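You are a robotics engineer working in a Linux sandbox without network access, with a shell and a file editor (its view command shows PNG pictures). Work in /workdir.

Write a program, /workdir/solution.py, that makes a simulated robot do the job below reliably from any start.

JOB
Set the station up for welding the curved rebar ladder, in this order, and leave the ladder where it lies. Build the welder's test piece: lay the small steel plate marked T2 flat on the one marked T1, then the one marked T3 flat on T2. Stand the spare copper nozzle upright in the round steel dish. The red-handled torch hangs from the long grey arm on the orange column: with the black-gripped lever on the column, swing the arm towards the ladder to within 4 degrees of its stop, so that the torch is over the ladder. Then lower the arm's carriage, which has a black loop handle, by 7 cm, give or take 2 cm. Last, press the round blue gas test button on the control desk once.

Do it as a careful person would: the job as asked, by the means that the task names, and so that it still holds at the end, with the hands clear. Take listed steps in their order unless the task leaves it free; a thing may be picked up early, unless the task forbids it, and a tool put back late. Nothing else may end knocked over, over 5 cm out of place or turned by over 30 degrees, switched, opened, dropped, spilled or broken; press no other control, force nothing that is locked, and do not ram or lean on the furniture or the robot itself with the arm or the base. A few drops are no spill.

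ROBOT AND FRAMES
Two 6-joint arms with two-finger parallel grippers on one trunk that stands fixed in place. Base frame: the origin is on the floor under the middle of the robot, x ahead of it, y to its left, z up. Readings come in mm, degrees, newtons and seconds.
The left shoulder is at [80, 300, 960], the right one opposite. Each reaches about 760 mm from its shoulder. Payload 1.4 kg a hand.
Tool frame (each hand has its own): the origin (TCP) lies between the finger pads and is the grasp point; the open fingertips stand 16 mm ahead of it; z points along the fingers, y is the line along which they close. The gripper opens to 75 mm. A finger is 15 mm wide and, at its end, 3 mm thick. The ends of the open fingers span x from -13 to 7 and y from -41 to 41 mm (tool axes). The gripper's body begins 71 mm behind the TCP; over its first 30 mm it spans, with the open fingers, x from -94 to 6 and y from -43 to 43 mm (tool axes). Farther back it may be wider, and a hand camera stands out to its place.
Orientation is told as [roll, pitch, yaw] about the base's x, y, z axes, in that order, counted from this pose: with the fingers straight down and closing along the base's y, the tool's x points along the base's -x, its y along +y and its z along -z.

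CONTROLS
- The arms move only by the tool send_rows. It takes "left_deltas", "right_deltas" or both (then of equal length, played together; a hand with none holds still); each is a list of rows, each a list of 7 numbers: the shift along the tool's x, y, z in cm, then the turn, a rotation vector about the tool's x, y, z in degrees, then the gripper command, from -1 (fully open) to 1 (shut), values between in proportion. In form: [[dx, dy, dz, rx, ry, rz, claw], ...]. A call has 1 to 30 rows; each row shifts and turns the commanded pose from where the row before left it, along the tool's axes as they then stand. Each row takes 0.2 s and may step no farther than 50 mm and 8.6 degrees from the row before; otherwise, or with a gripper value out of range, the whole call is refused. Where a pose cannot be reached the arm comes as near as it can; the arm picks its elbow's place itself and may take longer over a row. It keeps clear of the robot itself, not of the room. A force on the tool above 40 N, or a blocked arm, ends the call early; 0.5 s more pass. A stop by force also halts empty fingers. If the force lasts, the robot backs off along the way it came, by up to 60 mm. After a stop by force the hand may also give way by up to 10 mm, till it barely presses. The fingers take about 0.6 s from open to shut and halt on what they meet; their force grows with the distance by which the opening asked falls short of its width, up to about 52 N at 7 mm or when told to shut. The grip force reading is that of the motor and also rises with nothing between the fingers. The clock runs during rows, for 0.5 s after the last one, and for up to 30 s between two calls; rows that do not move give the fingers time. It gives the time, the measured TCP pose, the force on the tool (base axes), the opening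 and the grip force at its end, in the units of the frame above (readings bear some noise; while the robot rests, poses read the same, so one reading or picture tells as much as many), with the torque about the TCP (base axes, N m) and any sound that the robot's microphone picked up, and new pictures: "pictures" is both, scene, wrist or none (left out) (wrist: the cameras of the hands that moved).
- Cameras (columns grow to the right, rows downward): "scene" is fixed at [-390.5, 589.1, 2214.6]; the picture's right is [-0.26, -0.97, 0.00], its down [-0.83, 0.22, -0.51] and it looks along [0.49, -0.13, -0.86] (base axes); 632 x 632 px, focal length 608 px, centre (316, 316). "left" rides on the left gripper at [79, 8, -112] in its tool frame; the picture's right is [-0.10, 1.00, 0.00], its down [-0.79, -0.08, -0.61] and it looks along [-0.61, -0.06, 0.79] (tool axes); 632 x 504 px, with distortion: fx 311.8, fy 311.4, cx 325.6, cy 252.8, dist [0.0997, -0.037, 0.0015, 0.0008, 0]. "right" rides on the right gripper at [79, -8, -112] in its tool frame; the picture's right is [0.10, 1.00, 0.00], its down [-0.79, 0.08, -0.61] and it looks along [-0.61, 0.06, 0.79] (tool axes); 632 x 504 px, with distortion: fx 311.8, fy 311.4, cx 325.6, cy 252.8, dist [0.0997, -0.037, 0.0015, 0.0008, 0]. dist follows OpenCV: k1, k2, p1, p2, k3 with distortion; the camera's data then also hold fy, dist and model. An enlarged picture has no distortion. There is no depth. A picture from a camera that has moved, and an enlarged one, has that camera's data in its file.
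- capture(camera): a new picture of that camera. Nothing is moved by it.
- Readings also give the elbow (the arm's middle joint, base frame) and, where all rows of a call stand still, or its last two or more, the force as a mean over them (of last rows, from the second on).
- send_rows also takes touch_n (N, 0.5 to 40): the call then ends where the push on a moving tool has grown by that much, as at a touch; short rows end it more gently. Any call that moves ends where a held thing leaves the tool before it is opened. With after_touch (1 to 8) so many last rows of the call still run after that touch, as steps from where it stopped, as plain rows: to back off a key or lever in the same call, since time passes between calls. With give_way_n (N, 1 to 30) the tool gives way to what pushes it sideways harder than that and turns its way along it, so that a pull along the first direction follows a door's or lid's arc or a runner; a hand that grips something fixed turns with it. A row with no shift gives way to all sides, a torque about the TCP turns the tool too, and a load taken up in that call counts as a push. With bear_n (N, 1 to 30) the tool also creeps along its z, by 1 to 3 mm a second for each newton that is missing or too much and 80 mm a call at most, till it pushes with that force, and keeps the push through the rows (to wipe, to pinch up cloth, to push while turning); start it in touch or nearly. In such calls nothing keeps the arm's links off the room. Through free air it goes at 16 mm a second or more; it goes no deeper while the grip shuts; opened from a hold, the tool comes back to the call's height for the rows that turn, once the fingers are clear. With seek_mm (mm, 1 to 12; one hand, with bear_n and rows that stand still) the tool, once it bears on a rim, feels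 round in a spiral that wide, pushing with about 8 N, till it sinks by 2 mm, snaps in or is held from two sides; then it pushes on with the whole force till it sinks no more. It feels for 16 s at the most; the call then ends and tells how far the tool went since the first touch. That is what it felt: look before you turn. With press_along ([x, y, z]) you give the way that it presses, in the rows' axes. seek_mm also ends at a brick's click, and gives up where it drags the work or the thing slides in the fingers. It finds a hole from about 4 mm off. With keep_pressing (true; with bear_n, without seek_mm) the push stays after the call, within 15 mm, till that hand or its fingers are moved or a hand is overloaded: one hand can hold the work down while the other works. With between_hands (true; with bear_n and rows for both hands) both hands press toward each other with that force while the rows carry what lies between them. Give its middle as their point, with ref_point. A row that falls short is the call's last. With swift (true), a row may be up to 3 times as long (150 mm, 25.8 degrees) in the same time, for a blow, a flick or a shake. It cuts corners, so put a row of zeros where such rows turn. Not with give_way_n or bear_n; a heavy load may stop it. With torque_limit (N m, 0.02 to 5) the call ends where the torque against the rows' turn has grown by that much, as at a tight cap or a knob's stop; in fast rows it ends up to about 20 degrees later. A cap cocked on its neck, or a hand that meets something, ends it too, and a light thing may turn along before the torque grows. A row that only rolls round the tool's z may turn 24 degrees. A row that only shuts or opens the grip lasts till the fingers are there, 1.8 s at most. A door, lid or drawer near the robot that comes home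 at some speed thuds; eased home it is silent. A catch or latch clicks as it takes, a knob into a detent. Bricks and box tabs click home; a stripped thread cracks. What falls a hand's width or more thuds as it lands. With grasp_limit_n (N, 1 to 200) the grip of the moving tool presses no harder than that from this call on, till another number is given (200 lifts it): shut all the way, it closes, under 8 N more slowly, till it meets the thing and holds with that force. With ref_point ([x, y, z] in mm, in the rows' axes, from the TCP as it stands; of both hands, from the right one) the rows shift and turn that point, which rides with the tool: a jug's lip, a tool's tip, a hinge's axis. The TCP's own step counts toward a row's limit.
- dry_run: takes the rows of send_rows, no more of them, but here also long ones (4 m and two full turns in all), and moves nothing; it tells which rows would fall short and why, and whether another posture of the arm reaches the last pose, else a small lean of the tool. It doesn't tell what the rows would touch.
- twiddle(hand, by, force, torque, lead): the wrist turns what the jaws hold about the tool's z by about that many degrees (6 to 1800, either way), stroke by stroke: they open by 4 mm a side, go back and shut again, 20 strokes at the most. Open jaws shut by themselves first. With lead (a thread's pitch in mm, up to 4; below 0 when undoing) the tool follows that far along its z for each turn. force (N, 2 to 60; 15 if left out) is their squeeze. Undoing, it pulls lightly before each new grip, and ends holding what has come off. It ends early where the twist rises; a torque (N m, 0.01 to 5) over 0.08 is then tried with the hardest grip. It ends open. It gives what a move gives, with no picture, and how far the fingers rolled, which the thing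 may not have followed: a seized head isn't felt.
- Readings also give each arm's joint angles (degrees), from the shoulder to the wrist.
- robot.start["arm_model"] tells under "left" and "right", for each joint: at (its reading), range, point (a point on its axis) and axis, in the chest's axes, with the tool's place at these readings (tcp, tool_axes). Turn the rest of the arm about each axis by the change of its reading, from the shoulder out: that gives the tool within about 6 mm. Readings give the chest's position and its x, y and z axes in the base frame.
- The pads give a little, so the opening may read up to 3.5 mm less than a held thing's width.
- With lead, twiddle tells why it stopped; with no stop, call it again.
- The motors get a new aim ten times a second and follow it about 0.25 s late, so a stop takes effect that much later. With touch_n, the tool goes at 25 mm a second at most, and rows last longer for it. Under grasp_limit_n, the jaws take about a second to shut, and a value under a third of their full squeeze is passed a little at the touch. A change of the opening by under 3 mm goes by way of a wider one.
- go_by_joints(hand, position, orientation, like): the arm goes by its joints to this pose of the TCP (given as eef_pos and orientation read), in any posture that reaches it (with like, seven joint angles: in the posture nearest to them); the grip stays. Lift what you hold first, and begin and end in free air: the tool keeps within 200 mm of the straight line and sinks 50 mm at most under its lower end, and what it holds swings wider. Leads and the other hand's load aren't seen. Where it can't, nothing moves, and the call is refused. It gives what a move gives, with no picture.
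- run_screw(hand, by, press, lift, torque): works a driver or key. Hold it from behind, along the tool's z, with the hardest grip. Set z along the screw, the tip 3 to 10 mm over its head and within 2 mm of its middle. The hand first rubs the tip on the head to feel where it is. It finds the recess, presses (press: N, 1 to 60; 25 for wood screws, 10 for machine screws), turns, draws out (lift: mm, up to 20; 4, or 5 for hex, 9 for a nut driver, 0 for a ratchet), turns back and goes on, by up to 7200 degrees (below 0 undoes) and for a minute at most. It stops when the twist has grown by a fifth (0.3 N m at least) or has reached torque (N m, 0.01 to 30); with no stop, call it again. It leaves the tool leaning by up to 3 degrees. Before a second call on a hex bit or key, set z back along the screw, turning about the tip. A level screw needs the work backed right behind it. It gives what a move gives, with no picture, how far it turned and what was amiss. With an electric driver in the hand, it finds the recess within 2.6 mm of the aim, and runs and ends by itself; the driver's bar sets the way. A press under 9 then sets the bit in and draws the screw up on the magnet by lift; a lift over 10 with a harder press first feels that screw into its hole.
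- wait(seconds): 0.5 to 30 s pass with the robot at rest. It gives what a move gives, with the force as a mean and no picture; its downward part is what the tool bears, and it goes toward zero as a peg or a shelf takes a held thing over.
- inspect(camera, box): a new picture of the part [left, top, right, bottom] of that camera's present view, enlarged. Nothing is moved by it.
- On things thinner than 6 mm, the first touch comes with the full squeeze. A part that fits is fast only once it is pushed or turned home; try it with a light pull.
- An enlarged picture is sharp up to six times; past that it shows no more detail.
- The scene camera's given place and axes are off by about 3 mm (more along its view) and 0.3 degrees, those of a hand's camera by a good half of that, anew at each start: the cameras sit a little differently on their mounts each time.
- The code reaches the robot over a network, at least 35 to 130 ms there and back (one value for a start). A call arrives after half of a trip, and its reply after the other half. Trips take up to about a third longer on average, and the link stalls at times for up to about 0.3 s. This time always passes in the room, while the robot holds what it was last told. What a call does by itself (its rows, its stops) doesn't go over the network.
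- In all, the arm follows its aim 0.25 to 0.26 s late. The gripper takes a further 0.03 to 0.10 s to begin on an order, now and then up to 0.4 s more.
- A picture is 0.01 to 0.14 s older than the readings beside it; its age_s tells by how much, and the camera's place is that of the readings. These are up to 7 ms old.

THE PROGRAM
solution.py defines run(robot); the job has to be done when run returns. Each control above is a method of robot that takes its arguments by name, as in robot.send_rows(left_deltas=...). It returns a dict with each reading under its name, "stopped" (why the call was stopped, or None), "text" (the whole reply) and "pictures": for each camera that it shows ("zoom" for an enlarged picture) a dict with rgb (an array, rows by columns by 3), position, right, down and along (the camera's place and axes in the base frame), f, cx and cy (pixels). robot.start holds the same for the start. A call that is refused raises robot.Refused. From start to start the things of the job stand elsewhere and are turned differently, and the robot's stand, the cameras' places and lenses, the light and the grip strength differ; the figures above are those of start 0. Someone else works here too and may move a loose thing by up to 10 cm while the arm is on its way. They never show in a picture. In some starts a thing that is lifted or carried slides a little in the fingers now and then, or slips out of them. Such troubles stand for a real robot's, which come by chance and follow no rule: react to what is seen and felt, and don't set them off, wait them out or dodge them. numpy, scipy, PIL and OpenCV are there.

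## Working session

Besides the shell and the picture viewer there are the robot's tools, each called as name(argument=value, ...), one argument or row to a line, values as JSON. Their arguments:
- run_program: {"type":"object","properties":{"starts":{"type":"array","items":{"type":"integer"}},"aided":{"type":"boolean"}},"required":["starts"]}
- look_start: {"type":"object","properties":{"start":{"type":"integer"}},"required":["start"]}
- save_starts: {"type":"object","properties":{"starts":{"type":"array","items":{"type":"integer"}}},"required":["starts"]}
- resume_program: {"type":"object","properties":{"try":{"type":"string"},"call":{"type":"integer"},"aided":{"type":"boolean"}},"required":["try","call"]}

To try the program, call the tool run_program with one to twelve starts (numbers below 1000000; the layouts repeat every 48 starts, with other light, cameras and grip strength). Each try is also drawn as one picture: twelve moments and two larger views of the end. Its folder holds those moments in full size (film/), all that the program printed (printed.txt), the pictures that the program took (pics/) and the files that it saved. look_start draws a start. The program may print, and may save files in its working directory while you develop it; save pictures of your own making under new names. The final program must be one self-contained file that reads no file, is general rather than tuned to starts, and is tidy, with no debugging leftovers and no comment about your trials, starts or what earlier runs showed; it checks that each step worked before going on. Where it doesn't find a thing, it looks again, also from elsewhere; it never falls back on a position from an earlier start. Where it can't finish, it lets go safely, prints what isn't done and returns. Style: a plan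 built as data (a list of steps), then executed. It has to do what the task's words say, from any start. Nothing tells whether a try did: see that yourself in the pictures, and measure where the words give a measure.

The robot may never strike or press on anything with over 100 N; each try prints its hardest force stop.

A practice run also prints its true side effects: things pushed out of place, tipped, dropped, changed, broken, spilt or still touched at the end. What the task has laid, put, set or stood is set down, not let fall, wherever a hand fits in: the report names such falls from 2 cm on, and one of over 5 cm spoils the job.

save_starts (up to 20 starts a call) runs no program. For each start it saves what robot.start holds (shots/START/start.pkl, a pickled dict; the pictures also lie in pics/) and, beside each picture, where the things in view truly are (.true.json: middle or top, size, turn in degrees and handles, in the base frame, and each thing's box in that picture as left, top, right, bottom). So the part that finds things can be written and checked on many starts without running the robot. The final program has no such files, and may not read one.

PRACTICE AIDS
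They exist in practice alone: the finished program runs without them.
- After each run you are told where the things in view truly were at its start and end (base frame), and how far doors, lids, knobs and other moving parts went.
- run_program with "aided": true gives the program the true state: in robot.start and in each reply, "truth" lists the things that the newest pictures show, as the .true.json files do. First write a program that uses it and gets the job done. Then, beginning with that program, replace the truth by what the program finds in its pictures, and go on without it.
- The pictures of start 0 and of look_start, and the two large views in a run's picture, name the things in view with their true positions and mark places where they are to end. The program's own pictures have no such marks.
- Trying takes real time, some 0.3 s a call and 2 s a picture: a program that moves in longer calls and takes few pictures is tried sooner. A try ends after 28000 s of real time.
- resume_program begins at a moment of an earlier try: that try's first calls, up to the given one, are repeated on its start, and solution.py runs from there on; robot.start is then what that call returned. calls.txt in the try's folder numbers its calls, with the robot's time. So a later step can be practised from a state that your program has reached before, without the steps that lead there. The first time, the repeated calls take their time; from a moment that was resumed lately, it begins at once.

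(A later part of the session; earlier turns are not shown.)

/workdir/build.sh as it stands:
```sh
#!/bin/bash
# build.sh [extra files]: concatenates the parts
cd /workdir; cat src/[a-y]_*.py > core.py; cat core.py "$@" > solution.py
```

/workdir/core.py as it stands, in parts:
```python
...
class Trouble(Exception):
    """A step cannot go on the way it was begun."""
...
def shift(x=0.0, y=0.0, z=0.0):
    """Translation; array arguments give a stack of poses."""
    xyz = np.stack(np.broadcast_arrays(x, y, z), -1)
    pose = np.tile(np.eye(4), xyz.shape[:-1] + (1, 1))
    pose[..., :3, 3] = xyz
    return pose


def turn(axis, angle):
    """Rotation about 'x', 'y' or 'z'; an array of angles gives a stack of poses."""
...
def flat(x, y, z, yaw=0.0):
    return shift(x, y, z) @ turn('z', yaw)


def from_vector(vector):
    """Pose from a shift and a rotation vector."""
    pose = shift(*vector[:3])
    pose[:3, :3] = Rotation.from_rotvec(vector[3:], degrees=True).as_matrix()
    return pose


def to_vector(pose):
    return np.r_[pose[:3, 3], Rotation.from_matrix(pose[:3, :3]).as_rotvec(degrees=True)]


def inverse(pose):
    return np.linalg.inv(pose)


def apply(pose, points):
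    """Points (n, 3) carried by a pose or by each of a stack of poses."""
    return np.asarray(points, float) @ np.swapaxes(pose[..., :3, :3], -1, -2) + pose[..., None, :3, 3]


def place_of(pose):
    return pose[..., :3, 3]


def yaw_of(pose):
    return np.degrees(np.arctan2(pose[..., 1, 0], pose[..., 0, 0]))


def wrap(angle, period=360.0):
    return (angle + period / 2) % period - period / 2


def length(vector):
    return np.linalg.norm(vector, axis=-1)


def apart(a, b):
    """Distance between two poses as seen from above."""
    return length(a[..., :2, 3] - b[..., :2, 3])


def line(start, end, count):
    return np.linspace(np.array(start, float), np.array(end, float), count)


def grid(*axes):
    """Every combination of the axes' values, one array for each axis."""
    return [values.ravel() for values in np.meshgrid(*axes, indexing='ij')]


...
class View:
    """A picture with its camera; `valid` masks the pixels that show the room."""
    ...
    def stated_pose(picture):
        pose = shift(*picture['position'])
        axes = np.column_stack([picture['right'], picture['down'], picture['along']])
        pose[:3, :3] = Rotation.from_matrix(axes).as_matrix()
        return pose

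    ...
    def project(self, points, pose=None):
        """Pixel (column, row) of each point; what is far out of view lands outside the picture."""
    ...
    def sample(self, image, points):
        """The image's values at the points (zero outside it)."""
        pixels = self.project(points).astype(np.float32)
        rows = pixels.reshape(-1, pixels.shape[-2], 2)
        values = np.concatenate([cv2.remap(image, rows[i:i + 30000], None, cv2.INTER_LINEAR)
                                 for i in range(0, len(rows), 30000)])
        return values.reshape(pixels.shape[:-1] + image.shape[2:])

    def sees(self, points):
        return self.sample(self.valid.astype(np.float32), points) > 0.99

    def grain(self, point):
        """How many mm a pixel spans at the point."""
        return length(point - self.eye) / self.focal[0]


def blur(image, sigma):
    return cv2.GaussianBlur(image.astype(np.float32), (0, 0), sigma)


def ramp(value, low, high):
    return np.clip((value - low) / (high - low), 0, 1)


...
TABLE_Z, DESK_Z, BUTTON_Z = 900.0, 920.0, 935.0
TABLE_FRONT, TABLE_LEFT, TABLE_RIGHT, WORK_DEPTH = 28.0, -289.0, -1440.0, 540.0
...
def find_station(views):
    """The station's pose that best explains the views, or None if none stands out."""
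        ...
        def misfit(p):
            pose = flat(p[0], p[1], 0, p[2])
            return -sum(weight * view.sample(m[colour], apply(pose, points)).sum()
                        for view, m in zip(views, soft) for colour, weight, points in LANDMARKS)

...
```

View /workdir/v/p1.png

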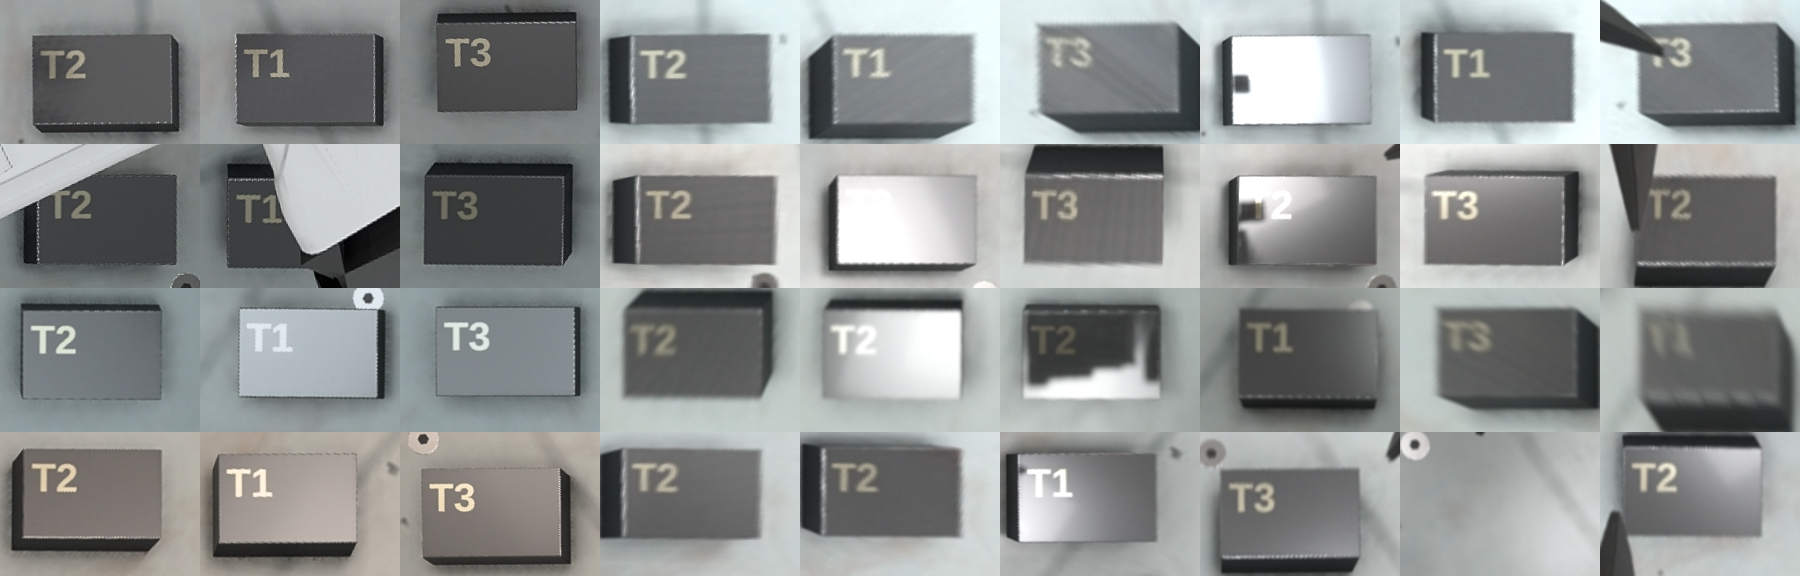

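```bash
cd /workdir; cat > src/c_arm.py <<'E'


# ---------------------------------------------------------------- the arms

UPPER_ARM, FOREARM, STRAIGHT_ELBOW, WRIST, HAND, CRANK = 264.0, 252.24, 13.76, 73.9, 166.6, 44.0
JOINT_LOW = np.array([-148, -88, STRAIGHT_ELBOW + 4, -88, 2, -118.0])
JOINT_HIGH = np.array([173, 118, 175, 88, 178, 118.0])
FULL_OPENING = 75.0
FINGERTIP = shift(7, 0, 16)

# What the readings leave out, as standard deviations: six joint offsets, three sags,
# the arm's base pose and the camera's mount. Play in the joints changes with every move.
DOUBT = np.r_[0.8, 1.5, 2, 3, 2.5, 2, 1.2, 1.2, 0.8, 15, 15, 10, 0.4, 0.4, 0.4, 0.8, 0.8, 0.8, 0.17, 0.17, 0.17]
PLAY = np.r_[0.07, 0.07, 0.1, 0.12, 0.12, 0.12, np.zeros(3), 0.4, 0.4, 0.4, np.zeros(9)]


def finger_points(side, opening):
    """Points on the outline of one finger, in the tool frame."""
    levels = [(16, -5, 3), (7, -13, 5.5), (-4, -22, 9), (-18, -34, 14), (-34, -52, 19), (-50, -94, 25)]
    return np.array([(x, side * (opening / 2 + y), z) for z, back, thickness in levels
                     for x in (7, (7 + back) / 2, back) for y in (0, thickness)])


def hand_spheres(opening):
    """Spheres (x, y, z, radius) that outline the hand, in the tool frame."""
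    fingers = [(*point, 0) for side in (-1, 1) for point in finger_points(side, opening)]
    rail = max(opening / 2 + 17, 36)
    rails = [(x, y, -64, 10) for x in (-2, -44, -86) for y in (-rail, 0, rail)]
    return np.array(fingers + rails + [(-44, 0, -100, 38), (-44, 0, -135, 33), (40, 0, -116, 9), (85, 0, -121, 17)])


class Arm:
    """One arm: its kinematics, an estimate of where it truly is, and its moves."""

    def __init__(self, robot, side):
        self.robot, self.side, self.sign = robot, side, 1 if side == 'left' else -1
        chest = robot.start['chest position']
        self.base = shift(chest[0] + 60, chest[1] + 300 * self.sign, chest[2])
        self.error, self.doubt = np.zeros(len(DOUBT)), np.diag(DOUBT ** 2)
        self.calibrated = False
        self.grip = -1.0
        self.note(robot.start)
        self.mount = inverse(self.read_pose) @ View.stated_pose(robot.start['pictures'][side])
        self.command, self.aim, self.trim = self.read_pose, self.joints, np.zeros(6)
        self.in_step = True

    def note(self, reply):
        def reading(name):
            return np.array(reply[f'{self.side}_{name}'], float)

        roll, pitch, yaw = reading('orientation')
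        self.read_pose = flat(*reading('eef_pos'), yaw) @ turn('y', pitch) @ turn('x', roll) @ turn('y', 180)
        self.joints = np.delete(reading('joint angles'), 2)
        self.opening, self.force = float(reading('grip_width')), reading('contact_force')

    def links(self, q):
        """Frames of the shoulder, elbow, wrist, hand and TCP for joint angles (..., 6)."""
        shoulder = self.base @ turn('z', -self.sign * q[..., 0]) @ shift(20) @ turn('y', q[..., 1])
        elbow = shoulder @ shift(z=UPPER_ARM) @ turn('y', q[..., 2] - STRAIGHT_ELBOW)
        wrist = elbow @ shift(z=FOREARM) @ turn('y', q[..., 3] + STRAIGHT_ELBOW)
        hand = wrist @ shift(z=WRIST) @ turn('x', self.sign * (90 - q[..., 4]))
        return shoulder, elbow, wrist, hand, hand @ turn('z', -self.sign * q[..., 5]) @ shift(CRANK, 0, HAND)

    def solve(self, pose):
        """Joint angles of the ideal arm for TCP poses; NaN where they are too far away."""
        hand = inverse(self.base) @ pose @ shift(-CRANK, 0, -HAND)
        azimuth = np.degrees(np.arctan2(hand[..., 1, 3], hand[..., 0, 3]))
        hand = shift(-20) @ turn('z', -azimuth) @ hand
        pitch = np.degrees(np.arctan2(hand[..., 0, 2], hand[..., 2, 2])) % 360
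        sideways = np.degrees(np.arcsin(np.clip(-hand[..., 1, 2], -1, 1)))
        roll = yaw_of(turn('x', -sideways) @ turn('y', -pitch) @ hand)
        x = hand[..., 0, 3] - WRIST * np.sin(np.radians(pitch))
        z = hand[..., 2, 3] - WRIST * np.cos(np.radians(pitch))
        cosine = (x * x + z * z - UPPER_ARM ** 2 - FOREARM ** 2) / (2 * UPPER_ARM * FOREARM)
        bend = np.arccos(np.where(abs(cosine) <= 1, cosine, np.nan))
        lean = np.degrees(np.arctan2(x, z) - np.arctan2(FOREARM * np.sin(bend), UPPER_ARM + FOREARM * np.cos(bend)))
        elbow = np.degrees(bend) + STRAIGHT_ELBOW
        return np.stack([-self.sign * azimuth, lean, elbow, pitch - lean - elbow,
                         90 - self.sign * sideways, -self.sign * roll], -1)

    @staticmethod
    def offsets(q, error):
        """True minus read joint angles: constant offsets and the sag under the links' weight."""
        upper, fore, hand = np.moveaxis(np.sin(np.radians(np.cumsum(q[..., 1:4], -1))), -1, 0)
        none = np.zeros_like(upper)
        levers = np.stack([none, 0.55 * upper + 0.35 * fore + 0.1 * hand, 0.7 * fore + 0.3 * hand, hand, none, none], -1)
        return error[:6] + levers * np.r_[0, error[6:9], 0, 0]

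    def drift(self, error):
        """How the true base lies against the stated one."""
        return self.base @ from_vector(error[9:15]) @ inverse(self.base)

    def true_links(self, q, error=None):
        error = self.error if error is None else error
        drift = self.drift(error)
        return [drift @ link for link in self.links(q + self.offsets(q, error))]

    def true_pose(self, error=None):
        return self.true_links(self.joints, error)[-1] @ inverse(self.links(self.joints)[-1]) @ self.read_pose

    def camera_pose(self, error=None):
        error = self.error if error is None else error
        return self.true_pose(error) @ self.mount @ from_vector(error[15:])

    def joints_for(self, pose):
        """Readings at which the TCP truly has these poses."""
        true = self.solve(inverse(self.drift(self.error)) @ pose)
        return true - self.offsets(true - self.offsets(true, self.error), self.error)

    def slack(self, q):
        """Degrees left to the nearest joint limit or to the stretched elbow; negative out of reach."""
        true_bend = (q + self.offsets(q, self.error))[..., 2] - JOINT_LOW[2]
        return np.nan_to_num(np.minimum(np.minimum(q - JOINT_LOW, JOINT_HIGH - q).min(-1), true_bend), nan=-90)

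    def spheres(self, q, opening):
        """Centres (..., n, 3) and radii (n) of spheres that outline the arm and its hand."""
        shoulder, elbow, wrist, hand, tool = self.true_links(q)
        parts = [(tool, hand_spheres(opening)), (hand, np.array([(0, 0, 0, 36), (45, 0, 0, 38)])),
                 (wrist, np.array([(0, 0, 0, 46)])), (elbow, line((0, 0, 0, 50), (0, 0, 200, 40), 5)),
                 (shoulder, line((0, 0, 100, 42), (0, 0, 210, 42), 3))]
        return (np.concatenate([apply(frame, balls[:, :3]) for frame, balls in parts], -2),
                np.concatenate([balls[:, 3] for _, balls in parts]))

    def learn(self, misfit, doubt):
        """The error estimate and its covariance after one picture; misfit(camera pose) is in pixels."""
        weight = np.linalg.cholesky(np.linalg.inv(doubt)).T

        def residuals(error):
            off = misfit(self.camera_pose(error))
            return np.r_[off / (1 + off * off) ** 0.25, weight @ (error - self.error)]

        fit = least_squares(residuals, self.error, x_scale=DOUBT, max_nfev=25)
        return fit.x, np.linalg.inv(fit.jac.T @ fit.jac)

    def view(self):
        """A new picture from the hand's camera, with the hand itself masked out."""
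        view = View(self.robot.capture(camera=self.side)['pictures'][self.side], self.camera_pose())
        view.valid = self.free_pixels(view, self.opening)
        return view

    def free_pixels(self, view, opening, load=()):
        """Mask of the camera's pixels that neither the hand nor its load (points, tool frame) covers."""
        mask = np.ones(view.rgb.shape[:2], np.uint8)
        body = np.column_stack(grid(np.linspace(-94, 6, 5), np.linspace(-66, 66, 7), (-54, -75)))
        for points in (finger_points(-1, opening), finger_points(1, opening), body, load):
            if len(points):
                cv2.fillConvexPoly(mask, cv2.convexHull(view.project(points, self.mount).astype(np.int32)), 0)
        mask[:, :2] = 0
        return cv2.erode(mask, np.ones((13, 13)))

    def send(self, aims, pace, rest=0, **options):
        """Drive through joint aims at `pace` mm a row. Returns why the move stopped, or None."""
        rows, start = [], self.aim
        for aim in aims:
            aim = np.clip(aim + self.trim, JOINT_LOW + 0.3, JOINT_HIGH - 0.3)
            for count in itertools.count(1):
                poses = np.r_[[self.command], self.links(line(start, aim, count + 1)[1:])[-1]]
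                steps = np.array([to_vector(step) for step in inverse(poses[:-1]) @ poses[1:]])
                if length(steps[:, :3]).max() <= pace and length(steps[:, 3:]).max() <= min(7.5, pace / 3 + 1):
                    break
            rows += np.c_[steps[:, :3] / 10, steps[:, 3:], np.full(count, self.grip)].tolist()
            self.command, start = poses[-1], aim
        self.aim = start
        rows += [[0, 0, 0, 0, 0, 0, self.grip]] * rest
        for first in range(0, len(rows), 30):
            reply = self.robot.send_rows(**{f'{self.side}_deltas': rows[first:first + 30]}, **options)
            self.note(reply)
            self.reply = reply
            if reply['stopped']:
                self.lose_step()
                return reply['stopped']
        return None

    def lose_step(self):
        """After a stop the commanded pose is only known to lie near the reading."""
        self.aim, self.trim, self.in_step = self.joints, np.zeros(6), False
        self.command = self.links(self.aim)[-1]

    def set_opening(self, opening):
        self.grip = float(np.clip(1 - 2 * opening / FULL_OPENING, -1, 1))
        return self.send([], 0, rest=3)

    def glide(self, poses, pace=12, **options):
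        """Move the TCP along straight lines through true poses."""
        start, way = self.true_links(self.aim - self.trim)[-1], []
        for pose in poses:
            way += between(start, pose, pace)
            start = pose
        aims = self.joints_for(np.array(way))
        if np.isnan(aims).any() or self.slack(aims).min() < -3:
            raise Trouble(f'the {self.side} hand cannot reach along its way')
        return self.send(aims, pace * 1.3, **options)

    def settle(self, pose, within=1.0):
        """Push the aim past the joints' friction until the TCP truly rests at the pose."""
        goal = self.joints_for(pose)
        for _ in range(7):
            off = to_vector(inverse(pose) @ self.true_pose())
            if length(off[:3]) < within and length(off[3:]) < within:
                break
            self.trim = np.clip(self.trim + 0.8 * (goal - self.joints), -2.5, 2.5)
            self.send([goal], 10)


def between(start, end, pace):
    """Poses along the straight way from start (left out) to end."""
    swing = to_vector(inverse(start) @ end)[3:]
    way = place_of(end) - place_of(start)
    count = int(max(length(way) / pace, length(swing) / (pace / 4 + 0.5))) + 1
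    return [shift(*way * part) @ start @ from_vector(np.r_[0, 0, 0, swing * part])
            for part in np.arange(1, count + 1) / count]


def tool_pose(yaw, lean, roll=0.0):
    """Fingers down, leaning `lean` towards `yaw`, with the fingertips' lower corner at the origin."""
    return turn('z', yaw) @ turn('y', 180 - lean) @ turn('z', roll) @ inverse(FINGERTIP)
E
cat > src/d_vision.py <<'E'


# ---------------------------------------------------------------- the table's top as a reference

class TableMap:
    """The marks on the table as the scene camera sees them; a hand's picture is located by them."""

    def __init__(self, station, views):
        x, y = np.meshgrid(np.arange(TABLE_FRONT, 620), np.arange(TABLE_RIGHT, TABLE_LEFT), indexing='ij')
        self.points = apply(station, np.dstack([x, y, np.full(x.shape, TABLE_Z)]))
        layers = [self.marks(view, self.points) for view in views]
        count = sum(bare.astype(np.float32) for _, bare in layers)
        self.image, self.bare = sum(marks for marks, _ in layers) / np.maximum(count, 1), count > 0

    @staticmethod
    def marks(view, points):
        """Fine contrast of the table at the points, and where its bare top is seen."""
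        seen = view.sees(points)
        grey = view.sample(blur(view.rgb[..., 1:].mean(2), 0.6), points)
        level = np.percentile(grey[seen], 60) if seen.any() else 255
        bare = cv2.erode((seen & (grey > 0.55 * level)).astype(np.uint8), np.ones((7, 7))).astype(np.float32)
        fine, coarse = (blur(np.log(grey + 5) * bare, s) / (blur(bare, s) + 1e-6) for s in (1.2, 7))
        return np.clip(fine - coarse, -0.05, 0.05) * bare, bare > 0

    def match(self, view, search):
        """Pairs of table points and pixels that show the same marks and agree with each other."""
        half, pad = 22, 22 + search
        marks, bare = self.marks(view, self.points)
        image = np.pad(self.image, pad)
        cells, moves = [], []
        for i, j in zip(*grid(np.arange(half, bare.shape[0] - half, 16), np.arange(half, bare.shape[1] - half, 16))):
            patch = np.s_[i - half:i + half, j - half:j + half]
            sight = view.eye - self.points[i, j]
            if length(sight) > 560 or sight[2] < 0.3 * length(sight) or bare[patch].mean() < 0.85:
                continue
            fit = cv2.matchTemplate(image[i:i + 2 * pad, j:j + 2 * pad], marks[patch], cv2.TM_CCOEFF_NORMED)
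            a, b = np.unravel_index(fit.argmax(), fit.shape)
            if fit[a, b] > 0.45 and 0 < a < 2 * search and 0 < b < 2 * search:
                cells.append((i, j))
                moves.append((a + vertex(*fit[a - 1:a + 2, b]) - search, b + vertex(*fit[a, b - 1:b + 2]) - search))
        if len(cells) < 10:
            return None
        cells, moves = np.array(cells), np.array(moves)
        _, agree = cv2.findHomography(np.float32(cells), np.float32(cells + moves), cv2.RANSAC, 1 + search / 40)
        agree = np.zeros(len(cells), bool) if agree is None else agree.ravel() > 0
        if agree.sum() < (10 if search < 30 else 16):
            return None
        seen = self.points[tuple(cells[agree].T)]
        steps = np.array([self.points[1, 0], self.points[0, 1]]) - self.points[0, 0]
        return seen + moves[agree] @ steps, view.project(seen)

    def locate(self, arm, view):
        """Improve the arm's calibration and the view's pose; False if the marks are not recognised."""
        doubt = arm.doubt + np.diag(PLAY ** 2)
        for searches in ([(12, 4)] if arm.calibrated else []) + [(75, 10, 4)]:
            for search in searches:
                pairs = self.match(view, search)
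                if pairs is None:
                    break
                learnt = arm.learn(lambda pose: (view.project(pairs[0], pose) - pairs[1]).ravel(), doubt)
                view.pose = arm.camera_pose(learnt[0])
            if pairs is not None and np.median(length(view.project(pairs[0]) - pairs[1])) < 1.2:
                (arm.error, arm.doubt), arm.calibrated = learnt, True
                return True
            view.pose = arm.camera_pose()
        return False


def vertex(before, top, after):
    """Where between three samples their parabola peaks."""
    return np.clip(0.5 * (before - after) / np.minimum(before - 2 * top + after, -1e-9), -0.5, 0.5)


# ---------------------------------------------------------------- fitting outlines

Fit = namedtuple('Fit', 'pose support shown')
ON_TABLE, AT_ANY_HEIGHT, IN_SPACE = (0, 1, 5), (0, 1, 2, 5), (0, 1, 2, 3, 4, 5)


def stretch(start, end, dark_left):
    """Samples (point, tangent, flag) along an edge; the flag tells that its left is the darker side."""
    start, end = np.array(start, float), np.array(end, float)
    count = max(int(length(end - start) / 3), 1)
    return [np.r_[start + (end - start) * (k + 0.5) / count, (end - start) / length(end - start), dark_left]
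            for k in range(count)]


def fit_outline(view, image, outline, pose, free, spans):
    """Move a thing until its outline(pose, view) lies on the image's edges, searching `spans` mm."""
    for span in spans:
        samples = np.array(outline(pose, view))
        points = apply(pose, samples[:, :3])
        shown = view.sees(points)
        if shown.sum() < 10:
            return Fit(pose, 0.0, 0.0)
        samples, pixels = samples[shown], view.project(points[shown])
        along = view.project(apply(pose, samples[:, :3] + samples[:, 3:6])) - pixels
        right = np.c_[-along[:, 1], along[:, 0]] / (length(along)[:, None] + 1e-9)
        reach = max(span / view.grain(place_of(pose)), 2.5)
        steps = np.arange(-round(2 * reach) - 2, round(2 * reach) + 3) / 2
        across = (pixels[:, None] + steps[:, None] * right[:, None]).astype(np.float32)
        profile = cv2.remap(image, across, None, cv2.INTER_LINEAR, borderMode=cv2.BORDER_REPLICATE)
        slope = np.gradient(profile, axis=1) * 2
        slope = np.where(samples[:, 6:] > 0, slope, abs(slope))
        best = (np.tanh(slope / 0.3) * (1 - 0.5 * (steps / steps[-1]) ** 2))[:, 1:-1].argmax(1) + 1
        around = [slope[np.arange(len(best)), best + k] for k in (-1, 0, 1)]
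        target, strength = steps[best] + vertex(*around) / 2, ramp(around[1], 0.006, 0.03)

        def moved(change):
            vector = np.zeros(6)
            vector[list(free)] = change
            return pose @ from_vector(vector)

        def misses(change):
            return ((view.project(apply(moved(change), samples[:, :3])) - pixels) * right).sum(1) - target

        change = least_squares(lambda c: np.r_[misses(c) * strength, c * 0.1 * min(reach / span, 1)],
                               np.zeros(len(free)), loss='cauchy', f_scale=max(reach / 4, 0.7), max_nfev=15).x
        support = np.mean(strength * (abs(misses(change)) < max(1.2, 0.4 * reach)))
        pose = moved(change)
    return Fit(pose, support, shown.mean())


def log_grey(view):
    return blur(np.log(view.rgb.mean(2) + 12), 0.8)


def patch_of_table(centre, reach, z, cell):
    """A square grid of points at height z."""
    steps = np.arange(-reach, reach + cell, cell)
    x, y = np.meshgrid(centre[0] + steps, centre[1] + steps, indexing='ij')
    return np.dstack([x, y, np.full(x.shape, z)])


def search_outline(view, samples, centre, reach, z, yaws, count):
    """The best `count` poses, within reach of the centre, for a level outline at height z."""
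    cell, border = 2.0, int(length(samples[:, :2]).max() / 2) + 2
    points = patch_of_table(centre, reach + border * cell, z, cell)
    seen = cv2.erode(view.sees(points).astype(np.uint8), np.ones((3, 3))) > 0
    image = blur(view.sample(blur(log_grey(view), max(0.8 / view.grain(np.r_[centre[:2], z]), 0.3)), points), 0.6)
    down, right = np.gradient(image)
    size = len(points) - 2 * border
    best, best_yaw = np.zeros((size, size), np.float32), np.zeros((size, size))
    layers = {}
    for yaw in yaws:
        turned = turn('z', yaw)
        total = np.zeros((size, size), np.float32)
        for point, tangent in zip(apply(turned, samples[:, :3]), apply(turned, samples[:, 3:6])):
            heading = round(np.degrees(np.arctan2(tangent[1], tangent[0])) / 6) % 30
            if heading not in layers:
                c, s = np.cos(np.radians(6 * heading)), np.sin(np.radians(6 * heading))
                contrast = np.maximum(abs(s * down - c * right) - abs(c * down + s * right), 0)
                layers[heading] = np.where(seen, np.tanh(contrast / 0.05), 0.3).astype(np.float32)
            i, j = np.round(point[:2] / cell).astype(int) + border
            total += layers[heading][i:i + size, j:j + size]
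        best_yaw[total > best] = yaw
        best = np.maximum(best, total)
    peaks = np.argwhere((best == ndimage.maximum_filter(best, 9)) & (best > 0.38 * len(samples)))
    peaks = sorted(peaks, key=lambda p: -best[tuple(p)])[:count]
    return [flat(*points[i + border, j + border], best_yaw[i, j]) for i, j in peaks]


# ---------------------------------------------------------------- the plates
# A plate's frame lies in the middle of its underside, x along its length.

PLATE = np.array([70.0, 45.0, 10.0])
PLATE_CORNERS = np.array([(x * PLATE[0] / 2, y * PLATE[1] / 2, z) for z in (0, PLATE[2])
                          for x, y in ((-1, -1), (1, -1), (1, 1), (-1, 1))])
LETTER_T = [[(-29.7, 13), (-20.3, 13)], [(-25, 13), (-25, 1.4)]]
DIGITS = {
    'T1': [[(-16.5, 11), (-13, 13), (-13, 1.4)], [(-16.5, 1.4), (-9.4, 1.4)]],
    'T2': [[(-16.5, 10.6), (-15.3, 12.6), (-13, 13.1), (-10.8, 12.4), (-10, 10.3), (-11, 8), (-15.5, 3.8),
            (-16.7, 1.4), (-9.6, 1.4)]],
    'T3': [[(-16.5, 10.8), (-15, 12.7), (-13, 13.1), (-10.8, 12.4), (-10.1, 10.5), (-11.2, 8.2), (-14, 7.5),
            (-11, 6.8), (-9.8, 4.5), (-10.8, 2), (-13.2, 1.2), (-15.6, 2), (-16.8, 3.8)]],
}
Sighting = namedtuple('Sighting', 'fit mark')


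def plate_outline(pose, view):
    eye = apply(inverse(pose), [view.eye])[0]
    samples = []
    for a, b in ((0, 1), (1, 2), (2, 3), (3, 0)):
        low, high = PLATE_CORNERS[[a, b]], PLATE_CORNERS[[a + 4, b + 4]]
        facing = np.cross(low[1] - low[0], [0, 0, 1]) @ (eye - low[0]) / length(low[1] - low[0]) / length(eye)
        if facing > 0.3 * view.grain(place_of(pose)):
            samples += stretch(*low, True) + stretch(*high[::-1], True)
        else:
            samples += stretch(*high, False)
    return samples


def read_mark(view, pose):
    """The mark on the plate at this pose, or None where it cannot be read."""
    x, y = np.meshgrid(np.arange(-34, -4, 0.5), np.arange(-3.5, 18, 0.5))
    sigma = np.hypot(0.8, 1.6 * view.grain(place_of(pose)))

    def drawn(strokes):
        image = np.zeros((4 * x.shape[0], 4 * x.shape[1]), np.float32)
        cv2.polylines(image, [np.int32((np.array(s) - (-34.25, -3.75)) * 8) for s in strokes], False, 1, 20)
        return blur(cv2.resize(image, x.shape[::-1], interpolation=cv2.INTER_AREA), sigma)[4:-4, 4:-4]

    readings = []
    for end in (0, 180):
        points = apply(pose @ turn('z', end), np.dstack([x, y, np.full(x.shape, PLATE[2])]))
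        if view.sees(points).mean() > 0.9:
            image = view.sample(np.log(view.rgb[..., :2].mean(2, dtype=np.float32) + 12), points)
            image = image - blur(cv2.morphologyEx(image, cv2.MORPH_OPEN, np.ones((13, 13))), 2)
            readings += [(cv2.matchTemplate(image, drawn(LETTER_T + digit), cv2.TM_CCOEFF_NORMED).max(), mark)
                         for mark, digit in DIGITS.items()]
    readings.sort(reverse=True)
    return readings[0][1] if readings and readings[0][0] > max(0.75, readings[1][0] + 0.04) else None


def find_plates(view, centre, reach, z=TABLE_Z):
    """The plates seen lying at height z within reach of the centre."""
    top = np.array([s for k in range(4) for s in stretch(PLATE_CORNERS[k], PLATE_CORNERS[(k + 1) % 4], False)])
    image, found = log_grey(view), []
    for pose in search_outline(view, top[::2], centre, reach, z + PLATE[2], np.arange(0, 180, 4), 8):
        pose = pose @ shift(z=-PLATE[2])
        fit = fit_outline(view, image, plate_outline, pose, ON_TABLE, (5, 3, 1.5))
        if fit.support > 0.5 and fit.shown > 0.55:
            mark = read_mark(view, fit.pose)
            if mark or fit.support > 0.8:
                found.append(Sighting(fit, mark))
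    found.sort(key=lambda seen: -seen.fit.support - bool(seen.mark))
    return [seen for k, seen in enumerate(found) if all(apart(seen.fit.pose, f.fit.pose) > 35 for f in found[:k])]
E
./build.sh; cat > t5.py <<'E'
from core import *
import pickle,time,sys
from t2 import stat
class Rb: pass
for run in sys.argv[1:]:
    st,zs,log=pickle.load(open(f'runs/006_start{run}/log.pkl','rb'))
    rb=Rb();rb.start=st
    S=find_station([View(st['pictures']['scene'])])
    t=time.time();M=TableMap(S,[View(z) for z in zs]);print('map',time.time()-t)
    cs=[t for t in st['truth'] if 'coupon' in t['name']];mid=np.mean([c['centre'] for c in cs],0)
    ref={}
    for z in zs:
        for s in find_plates(View(z),mid,250):
            if s.mark: ref.setdefault(s.mark,s.fit.pose)
    print({k:to_vector(v).round(1)[[0,1,5]].tolist() for k,v in ref.items()})
    A={h:Arm(rb,h) for h in('left','right')}
    for h,q,r in log:
        a=A[h];a.note(r);rb.capture=lambda camera:r
        v=a.view();p0=a.true_pose();t=time.time();ok=M.locate(a,v);t=time.time()-t
        d=to_vector(inverse(p0)@a.true_pose())
        t1=time.time();fs=find_plates(v,mid,250);t1=time.time()-t1
        o=''
        for s in fs:
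            k=min(ref,key=lambda k:apart(ref[k],s.fit.pose));e=to_vector(inverse(ref[k])@s.fit.pose)
            o+=f" {s.mark}{'' if s.mark==k else '!'+k}:{apart(ref[k],s.fit.pose):.1f},{wrap(e[5],180):.0f},{s.fit.support:.2f}"
        print(h[0],int(ok),f'{t:.1f} {t1:.1f}',length(d[:3]).round(1),length(d[3:]).round(2),o)
    for h in A: print(A[h].error.round(1).tolist())
E
python3 t5.py 2 0
```

```text
map 0.5935332775115967
{'T2': [538.3, 209.5, 172.6], 'T3': [436.6, -24.2, 59.7], 'T1': [549.0, 89.3, 149.8]}
l 1 0.9 0.3 11.7 3.99  T2:0.8,0,0.84 T1:1.8,0,0.81
l 1 0.5 0.3 0.3 0.09  T2:1.3,-1,0.78 T1:2.7,-2,0.68
l 1 0.5 0.3 2.9 0.21  T1:1.4,1,0.86 T2:1.2,0,0.84
l 1 0.4 0.3 1.2 0.33  T1:0.5,1,0.97 T3:1.4,-0,0.66 None!T2:2.1,-1,0.93
l 1 0.4 0.3 2.3 0.16  T3:0.8,-0,0.82 None!T1:2.1,-2,0.93
l 1 0.5 0.3 0.5 0.08  T1:2.5,0,0.65 T2:2.0,-2,0.64 None!T3:0.6,0,0.82
l 1 0.5 0.3 4.9 0.69  T1:1.4,0,0.81
l 1 0.4 0.3 2.5 0.35  T3:0.8,1,0.80 T1:1.4,2,0.70
l 1 0.5 0.2 2.3 0.32  T1:2.0,0,0.96
l 1 0.5 0.2 0.9 0.08  T1:0.8,-0,0.90 T3:0.5,0,0.80
l 1 0.4 0.3 0.6 0.04  T2:0.5,-0,0.98 None!T3:0.6,-0,0.90
l 1 0.4 0.2 0.9 0.19  T3:0.3,0,0.97 T2:0.5,0,0.95 None!T1:0.9,-0,0.97
l 1 0.5 0.2 1.4 0.22  T3:0.3,0,0.89
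l 1 0.5 0.2 0.9 0.07  T3:0.8,-0,0.99 T1:1.3,-0,0.97 T2:0.7,-0,0.87
l 1 0.4 0.3 0.7 0.18  T2:0.4,-0,0.95 T1:1.2,0,0.77
l 1 0.5 0.3 0.6 0.12  T1:0.9,0,0.89 T3:0.8,0,0.77
r 1 0.7 0.2 20.1 6.55  T3:0.0,0,0.93
r 1 0.4 0.3 4.5 0.56  T1:0.2,0,0.97 T3:0.7,0,0.77 None!T1:176.9,-57,0.84
r 1 0.4 0.2 1.8 0.11  T3:0.5,0,0.90
r 1 0.4 0.2 0.3 0.24  T3:0.2,0,0.97 T1:0.4,1,0.79
r 1 0.5 0.2 0.4 0.12  T3:0.2,-0,0.91 T2:1.5,-0,0.83
r 1 0.4 0.2 1.3 0.3  T3:1.1,-0,0.77 T1:1.8,-0,0.66
r 1 0.4 0.2 1.0 0.2  T3:0.2,0,0.79
r 1 0.4 0.3 2.1 0.38  T1:0.8,0,0.99 T3:1.1,0,0.73 None!T2:1.1,-1,0.93
r 1 0.6 0.3 2.8 0.59  T3:0.5,0,0.90 T1:1.6,-0,0.86
r 1 0.5 0.3 1.6 0.27  T3:0.7,0,0.80 None!T1:1.3,1,1.00
r 1 0.4 0.2 1.5 0.23  T1:0.2,-0,0.77 T3:0.4,-0,0.69
r 1 0.4 0.3 0.9 0.12  T1:1.3,1,0.83 T3:1.1,0,0.77
r 1 0.5 0.3 1.7 0.29  T3:0.4,0,0.93
r 1 0.4 0.3 2.2 0.27  T2:1.4,0,0.76 T1:1.1,1,0.74
r 1 0.4 0.2 0.8 0.2  T3:0.6,1,0.99 None!T2:1.9,-0,1.00
r 1 0.4 0.2 1.0 0.27  T3:0.1,0,0.97 None!T1:1.3,-1,0.98
[0.1, 0.8, 1.0, -3.9, 2.4, -0.1, -0.4, -0.6, 0.6, -14.5, -10.6, 5.7, 0.2, -0.6, 0.0, 0.2, 0.7, -0.7, 0.2, 0.0, -0.0]
[0.2, -0.1, -0.1, 6.0, 1.2, -0.1, 0.3, -0.3, 0.5, 23.4, -3.1, -6.2, -0.7, -0.3, 0.1, 0.4, -0.6, 0.8, 0.2, 0.1, 0.0]
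map 0.6068985462188721
{'T3': [548.2, -14.3, 92.5], 'T2': [465.2, 113.3, 154.0]}
l 1 0.8 0.3 6.3 1.2  T3:0.9,-0,0.99 T2:0.8,-0,0.84
l 1 0.4 0.3 1.3 0.19  T1!T2:117.1,86,0.99 T2:0.6,-0,0.80
l 1 0.5 0.2 2.9 0.33  T1!T2:117.5,86,0.98 T3:0.8,0,0.79 None!T2:0.4,0,0.89
l 1 0.5 0.3 2.0 0.29  T1!T2:116.6,87,1.00 None!T2:0.9,1,0.94 None!T3:17.5,86,0.90
l 1 0.4 0.3 2.3 0.42  T1!T2:116.8,85,0.84 T3:0.8,0,0.76
l 1 0.5 0.3 1.6 0.37  T3:0.8,1,0.98 T1!T2:117.2,86,0.95 T2:1.2,-1,0.65
l 1 0.4 0.2 1.7 0.29  None!T3:0.9,-1,0.88
l 1 0.4 0.3 1.0 0.19  T3:0.8,1,0.97 T2:0.4,0,0.95 T1!T2:117.3,86,0.78
l 1 0.5 0.2 1.6 0.23  T3:0.3,-0,0.88
l 1 0.5 0.3 1.2 0.17  T3:1.1,-0,0.97 T2:0.4,-0,0.96 T1!T2:117.3,86,0.82
l 1 0.5 0.3 0.5 0.14  T1!T2:117.3,86,0.97 T3:0.6,0,0.82 None!T2:0.8,-1,0.91
l 1 0.5 0.3 1.2 0.18  T1!T2:117.2,86,0.96 T2:0.4,-0,0.85
l 1 0.4 0.3 0.5 0.13  T2:2.3,-1,0.62 None!T3:1.1,1,0.96
l 1 0.4 0.2 1.7 0.32  T3:1.9,2,0.60
l 1 0.4 0.3 1.1 0.19  T2:0.7,0,0.99 T1!T2:117.7,86,0.84 None!T3:0.7,1,0.98
l 1 0.4 0.2 1.1 0.07  T1!T2:117.5,85,0.99 T2:0.3,0,0.93 T3:0.7,0,0.65
r 1 0.7 0.2 17.3 5.78  T1!T2:117.0,85,0.79 T3:0.8,0,0.75 T2:0.7,0,0.73
r 1 0.4 0.3 2.3 0.17  T2:1.2,-0,0.77 T3:1.1,0,0.77
r 1 0.4 0.2 1.0 0.21  T2:1.0,-0,0.76
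r 1 0.4 0.3 2.4 0.34  None!T2:116.2,85,0.89
r 1 0.5 0.3 1.7 0.27  T2:1.6,-0,0.77 T3:0.7,-0,0.75
r 1 0.5 0.3 2.4 0.37  T3:0.9,-0,0.74 T2:1.7,-0,0.63
r 1 0.5 0.3 2.4 0.32  T3:0.8,-0,0.77 T2:1.0,-0,0.67
r 1 0.4 0.2 1.6 0.26  T3:0.6,1,0.63
r 1 0.4 0.3 1.5 0.21  T1!T2:116.9,85,0.78 T2:0.3,-0,0.76 T3:1.2,0,0.66
r 1 0.4 0.3 1.6 0.16  T1!T2:117.1,85,0.88 T3:0.9,-0,0.77 T2:0.9,-0,0.76
r 1 0.4 0.3 1.5 0.24  T3:1.3,-0,0.82 None!T2:0.3,-1,0.95
r 1 0.4 0.3 0.4 0.16  T3:0.4,0,0.75
r 1 0.5 0.2 0.7 0.11  T1!T2:117.0,86,0.84 T2:1.0,-1,0.83
r 1 0.5 0.3 2.4 0.25  T2:1.7,-0,0.77 T3:1.4,0,0.64
r 1 0.4 0.3 2.8 0.26  T1!T2:115.7,83,0.80 T3:0.9,0,0.76
r 1 0.4 0.2 1.2 0.1  T1!T2:117.5,86,0.84 T2:0.8,0,0.79
[-0.5, -0.3, 0.8, -0.4, -1.5, -0.8, 0.5, -0.4, 0.2, 2.3, -2.7, -2.8, 0.3, -0.7, 0.1, -1.2, 0.5, 2.0, 0.1, -0.5, -0.2]
[0.1, 0.3, -0.4, 4.2, 1.4, -2.9, 0.2, -0.4, 0.3, 12.5, 0.5, -7.2, -0.0, -0.4, 0.0, 0.4, -0.3, 0.4, 0.1, 0.1, -0.0]
```

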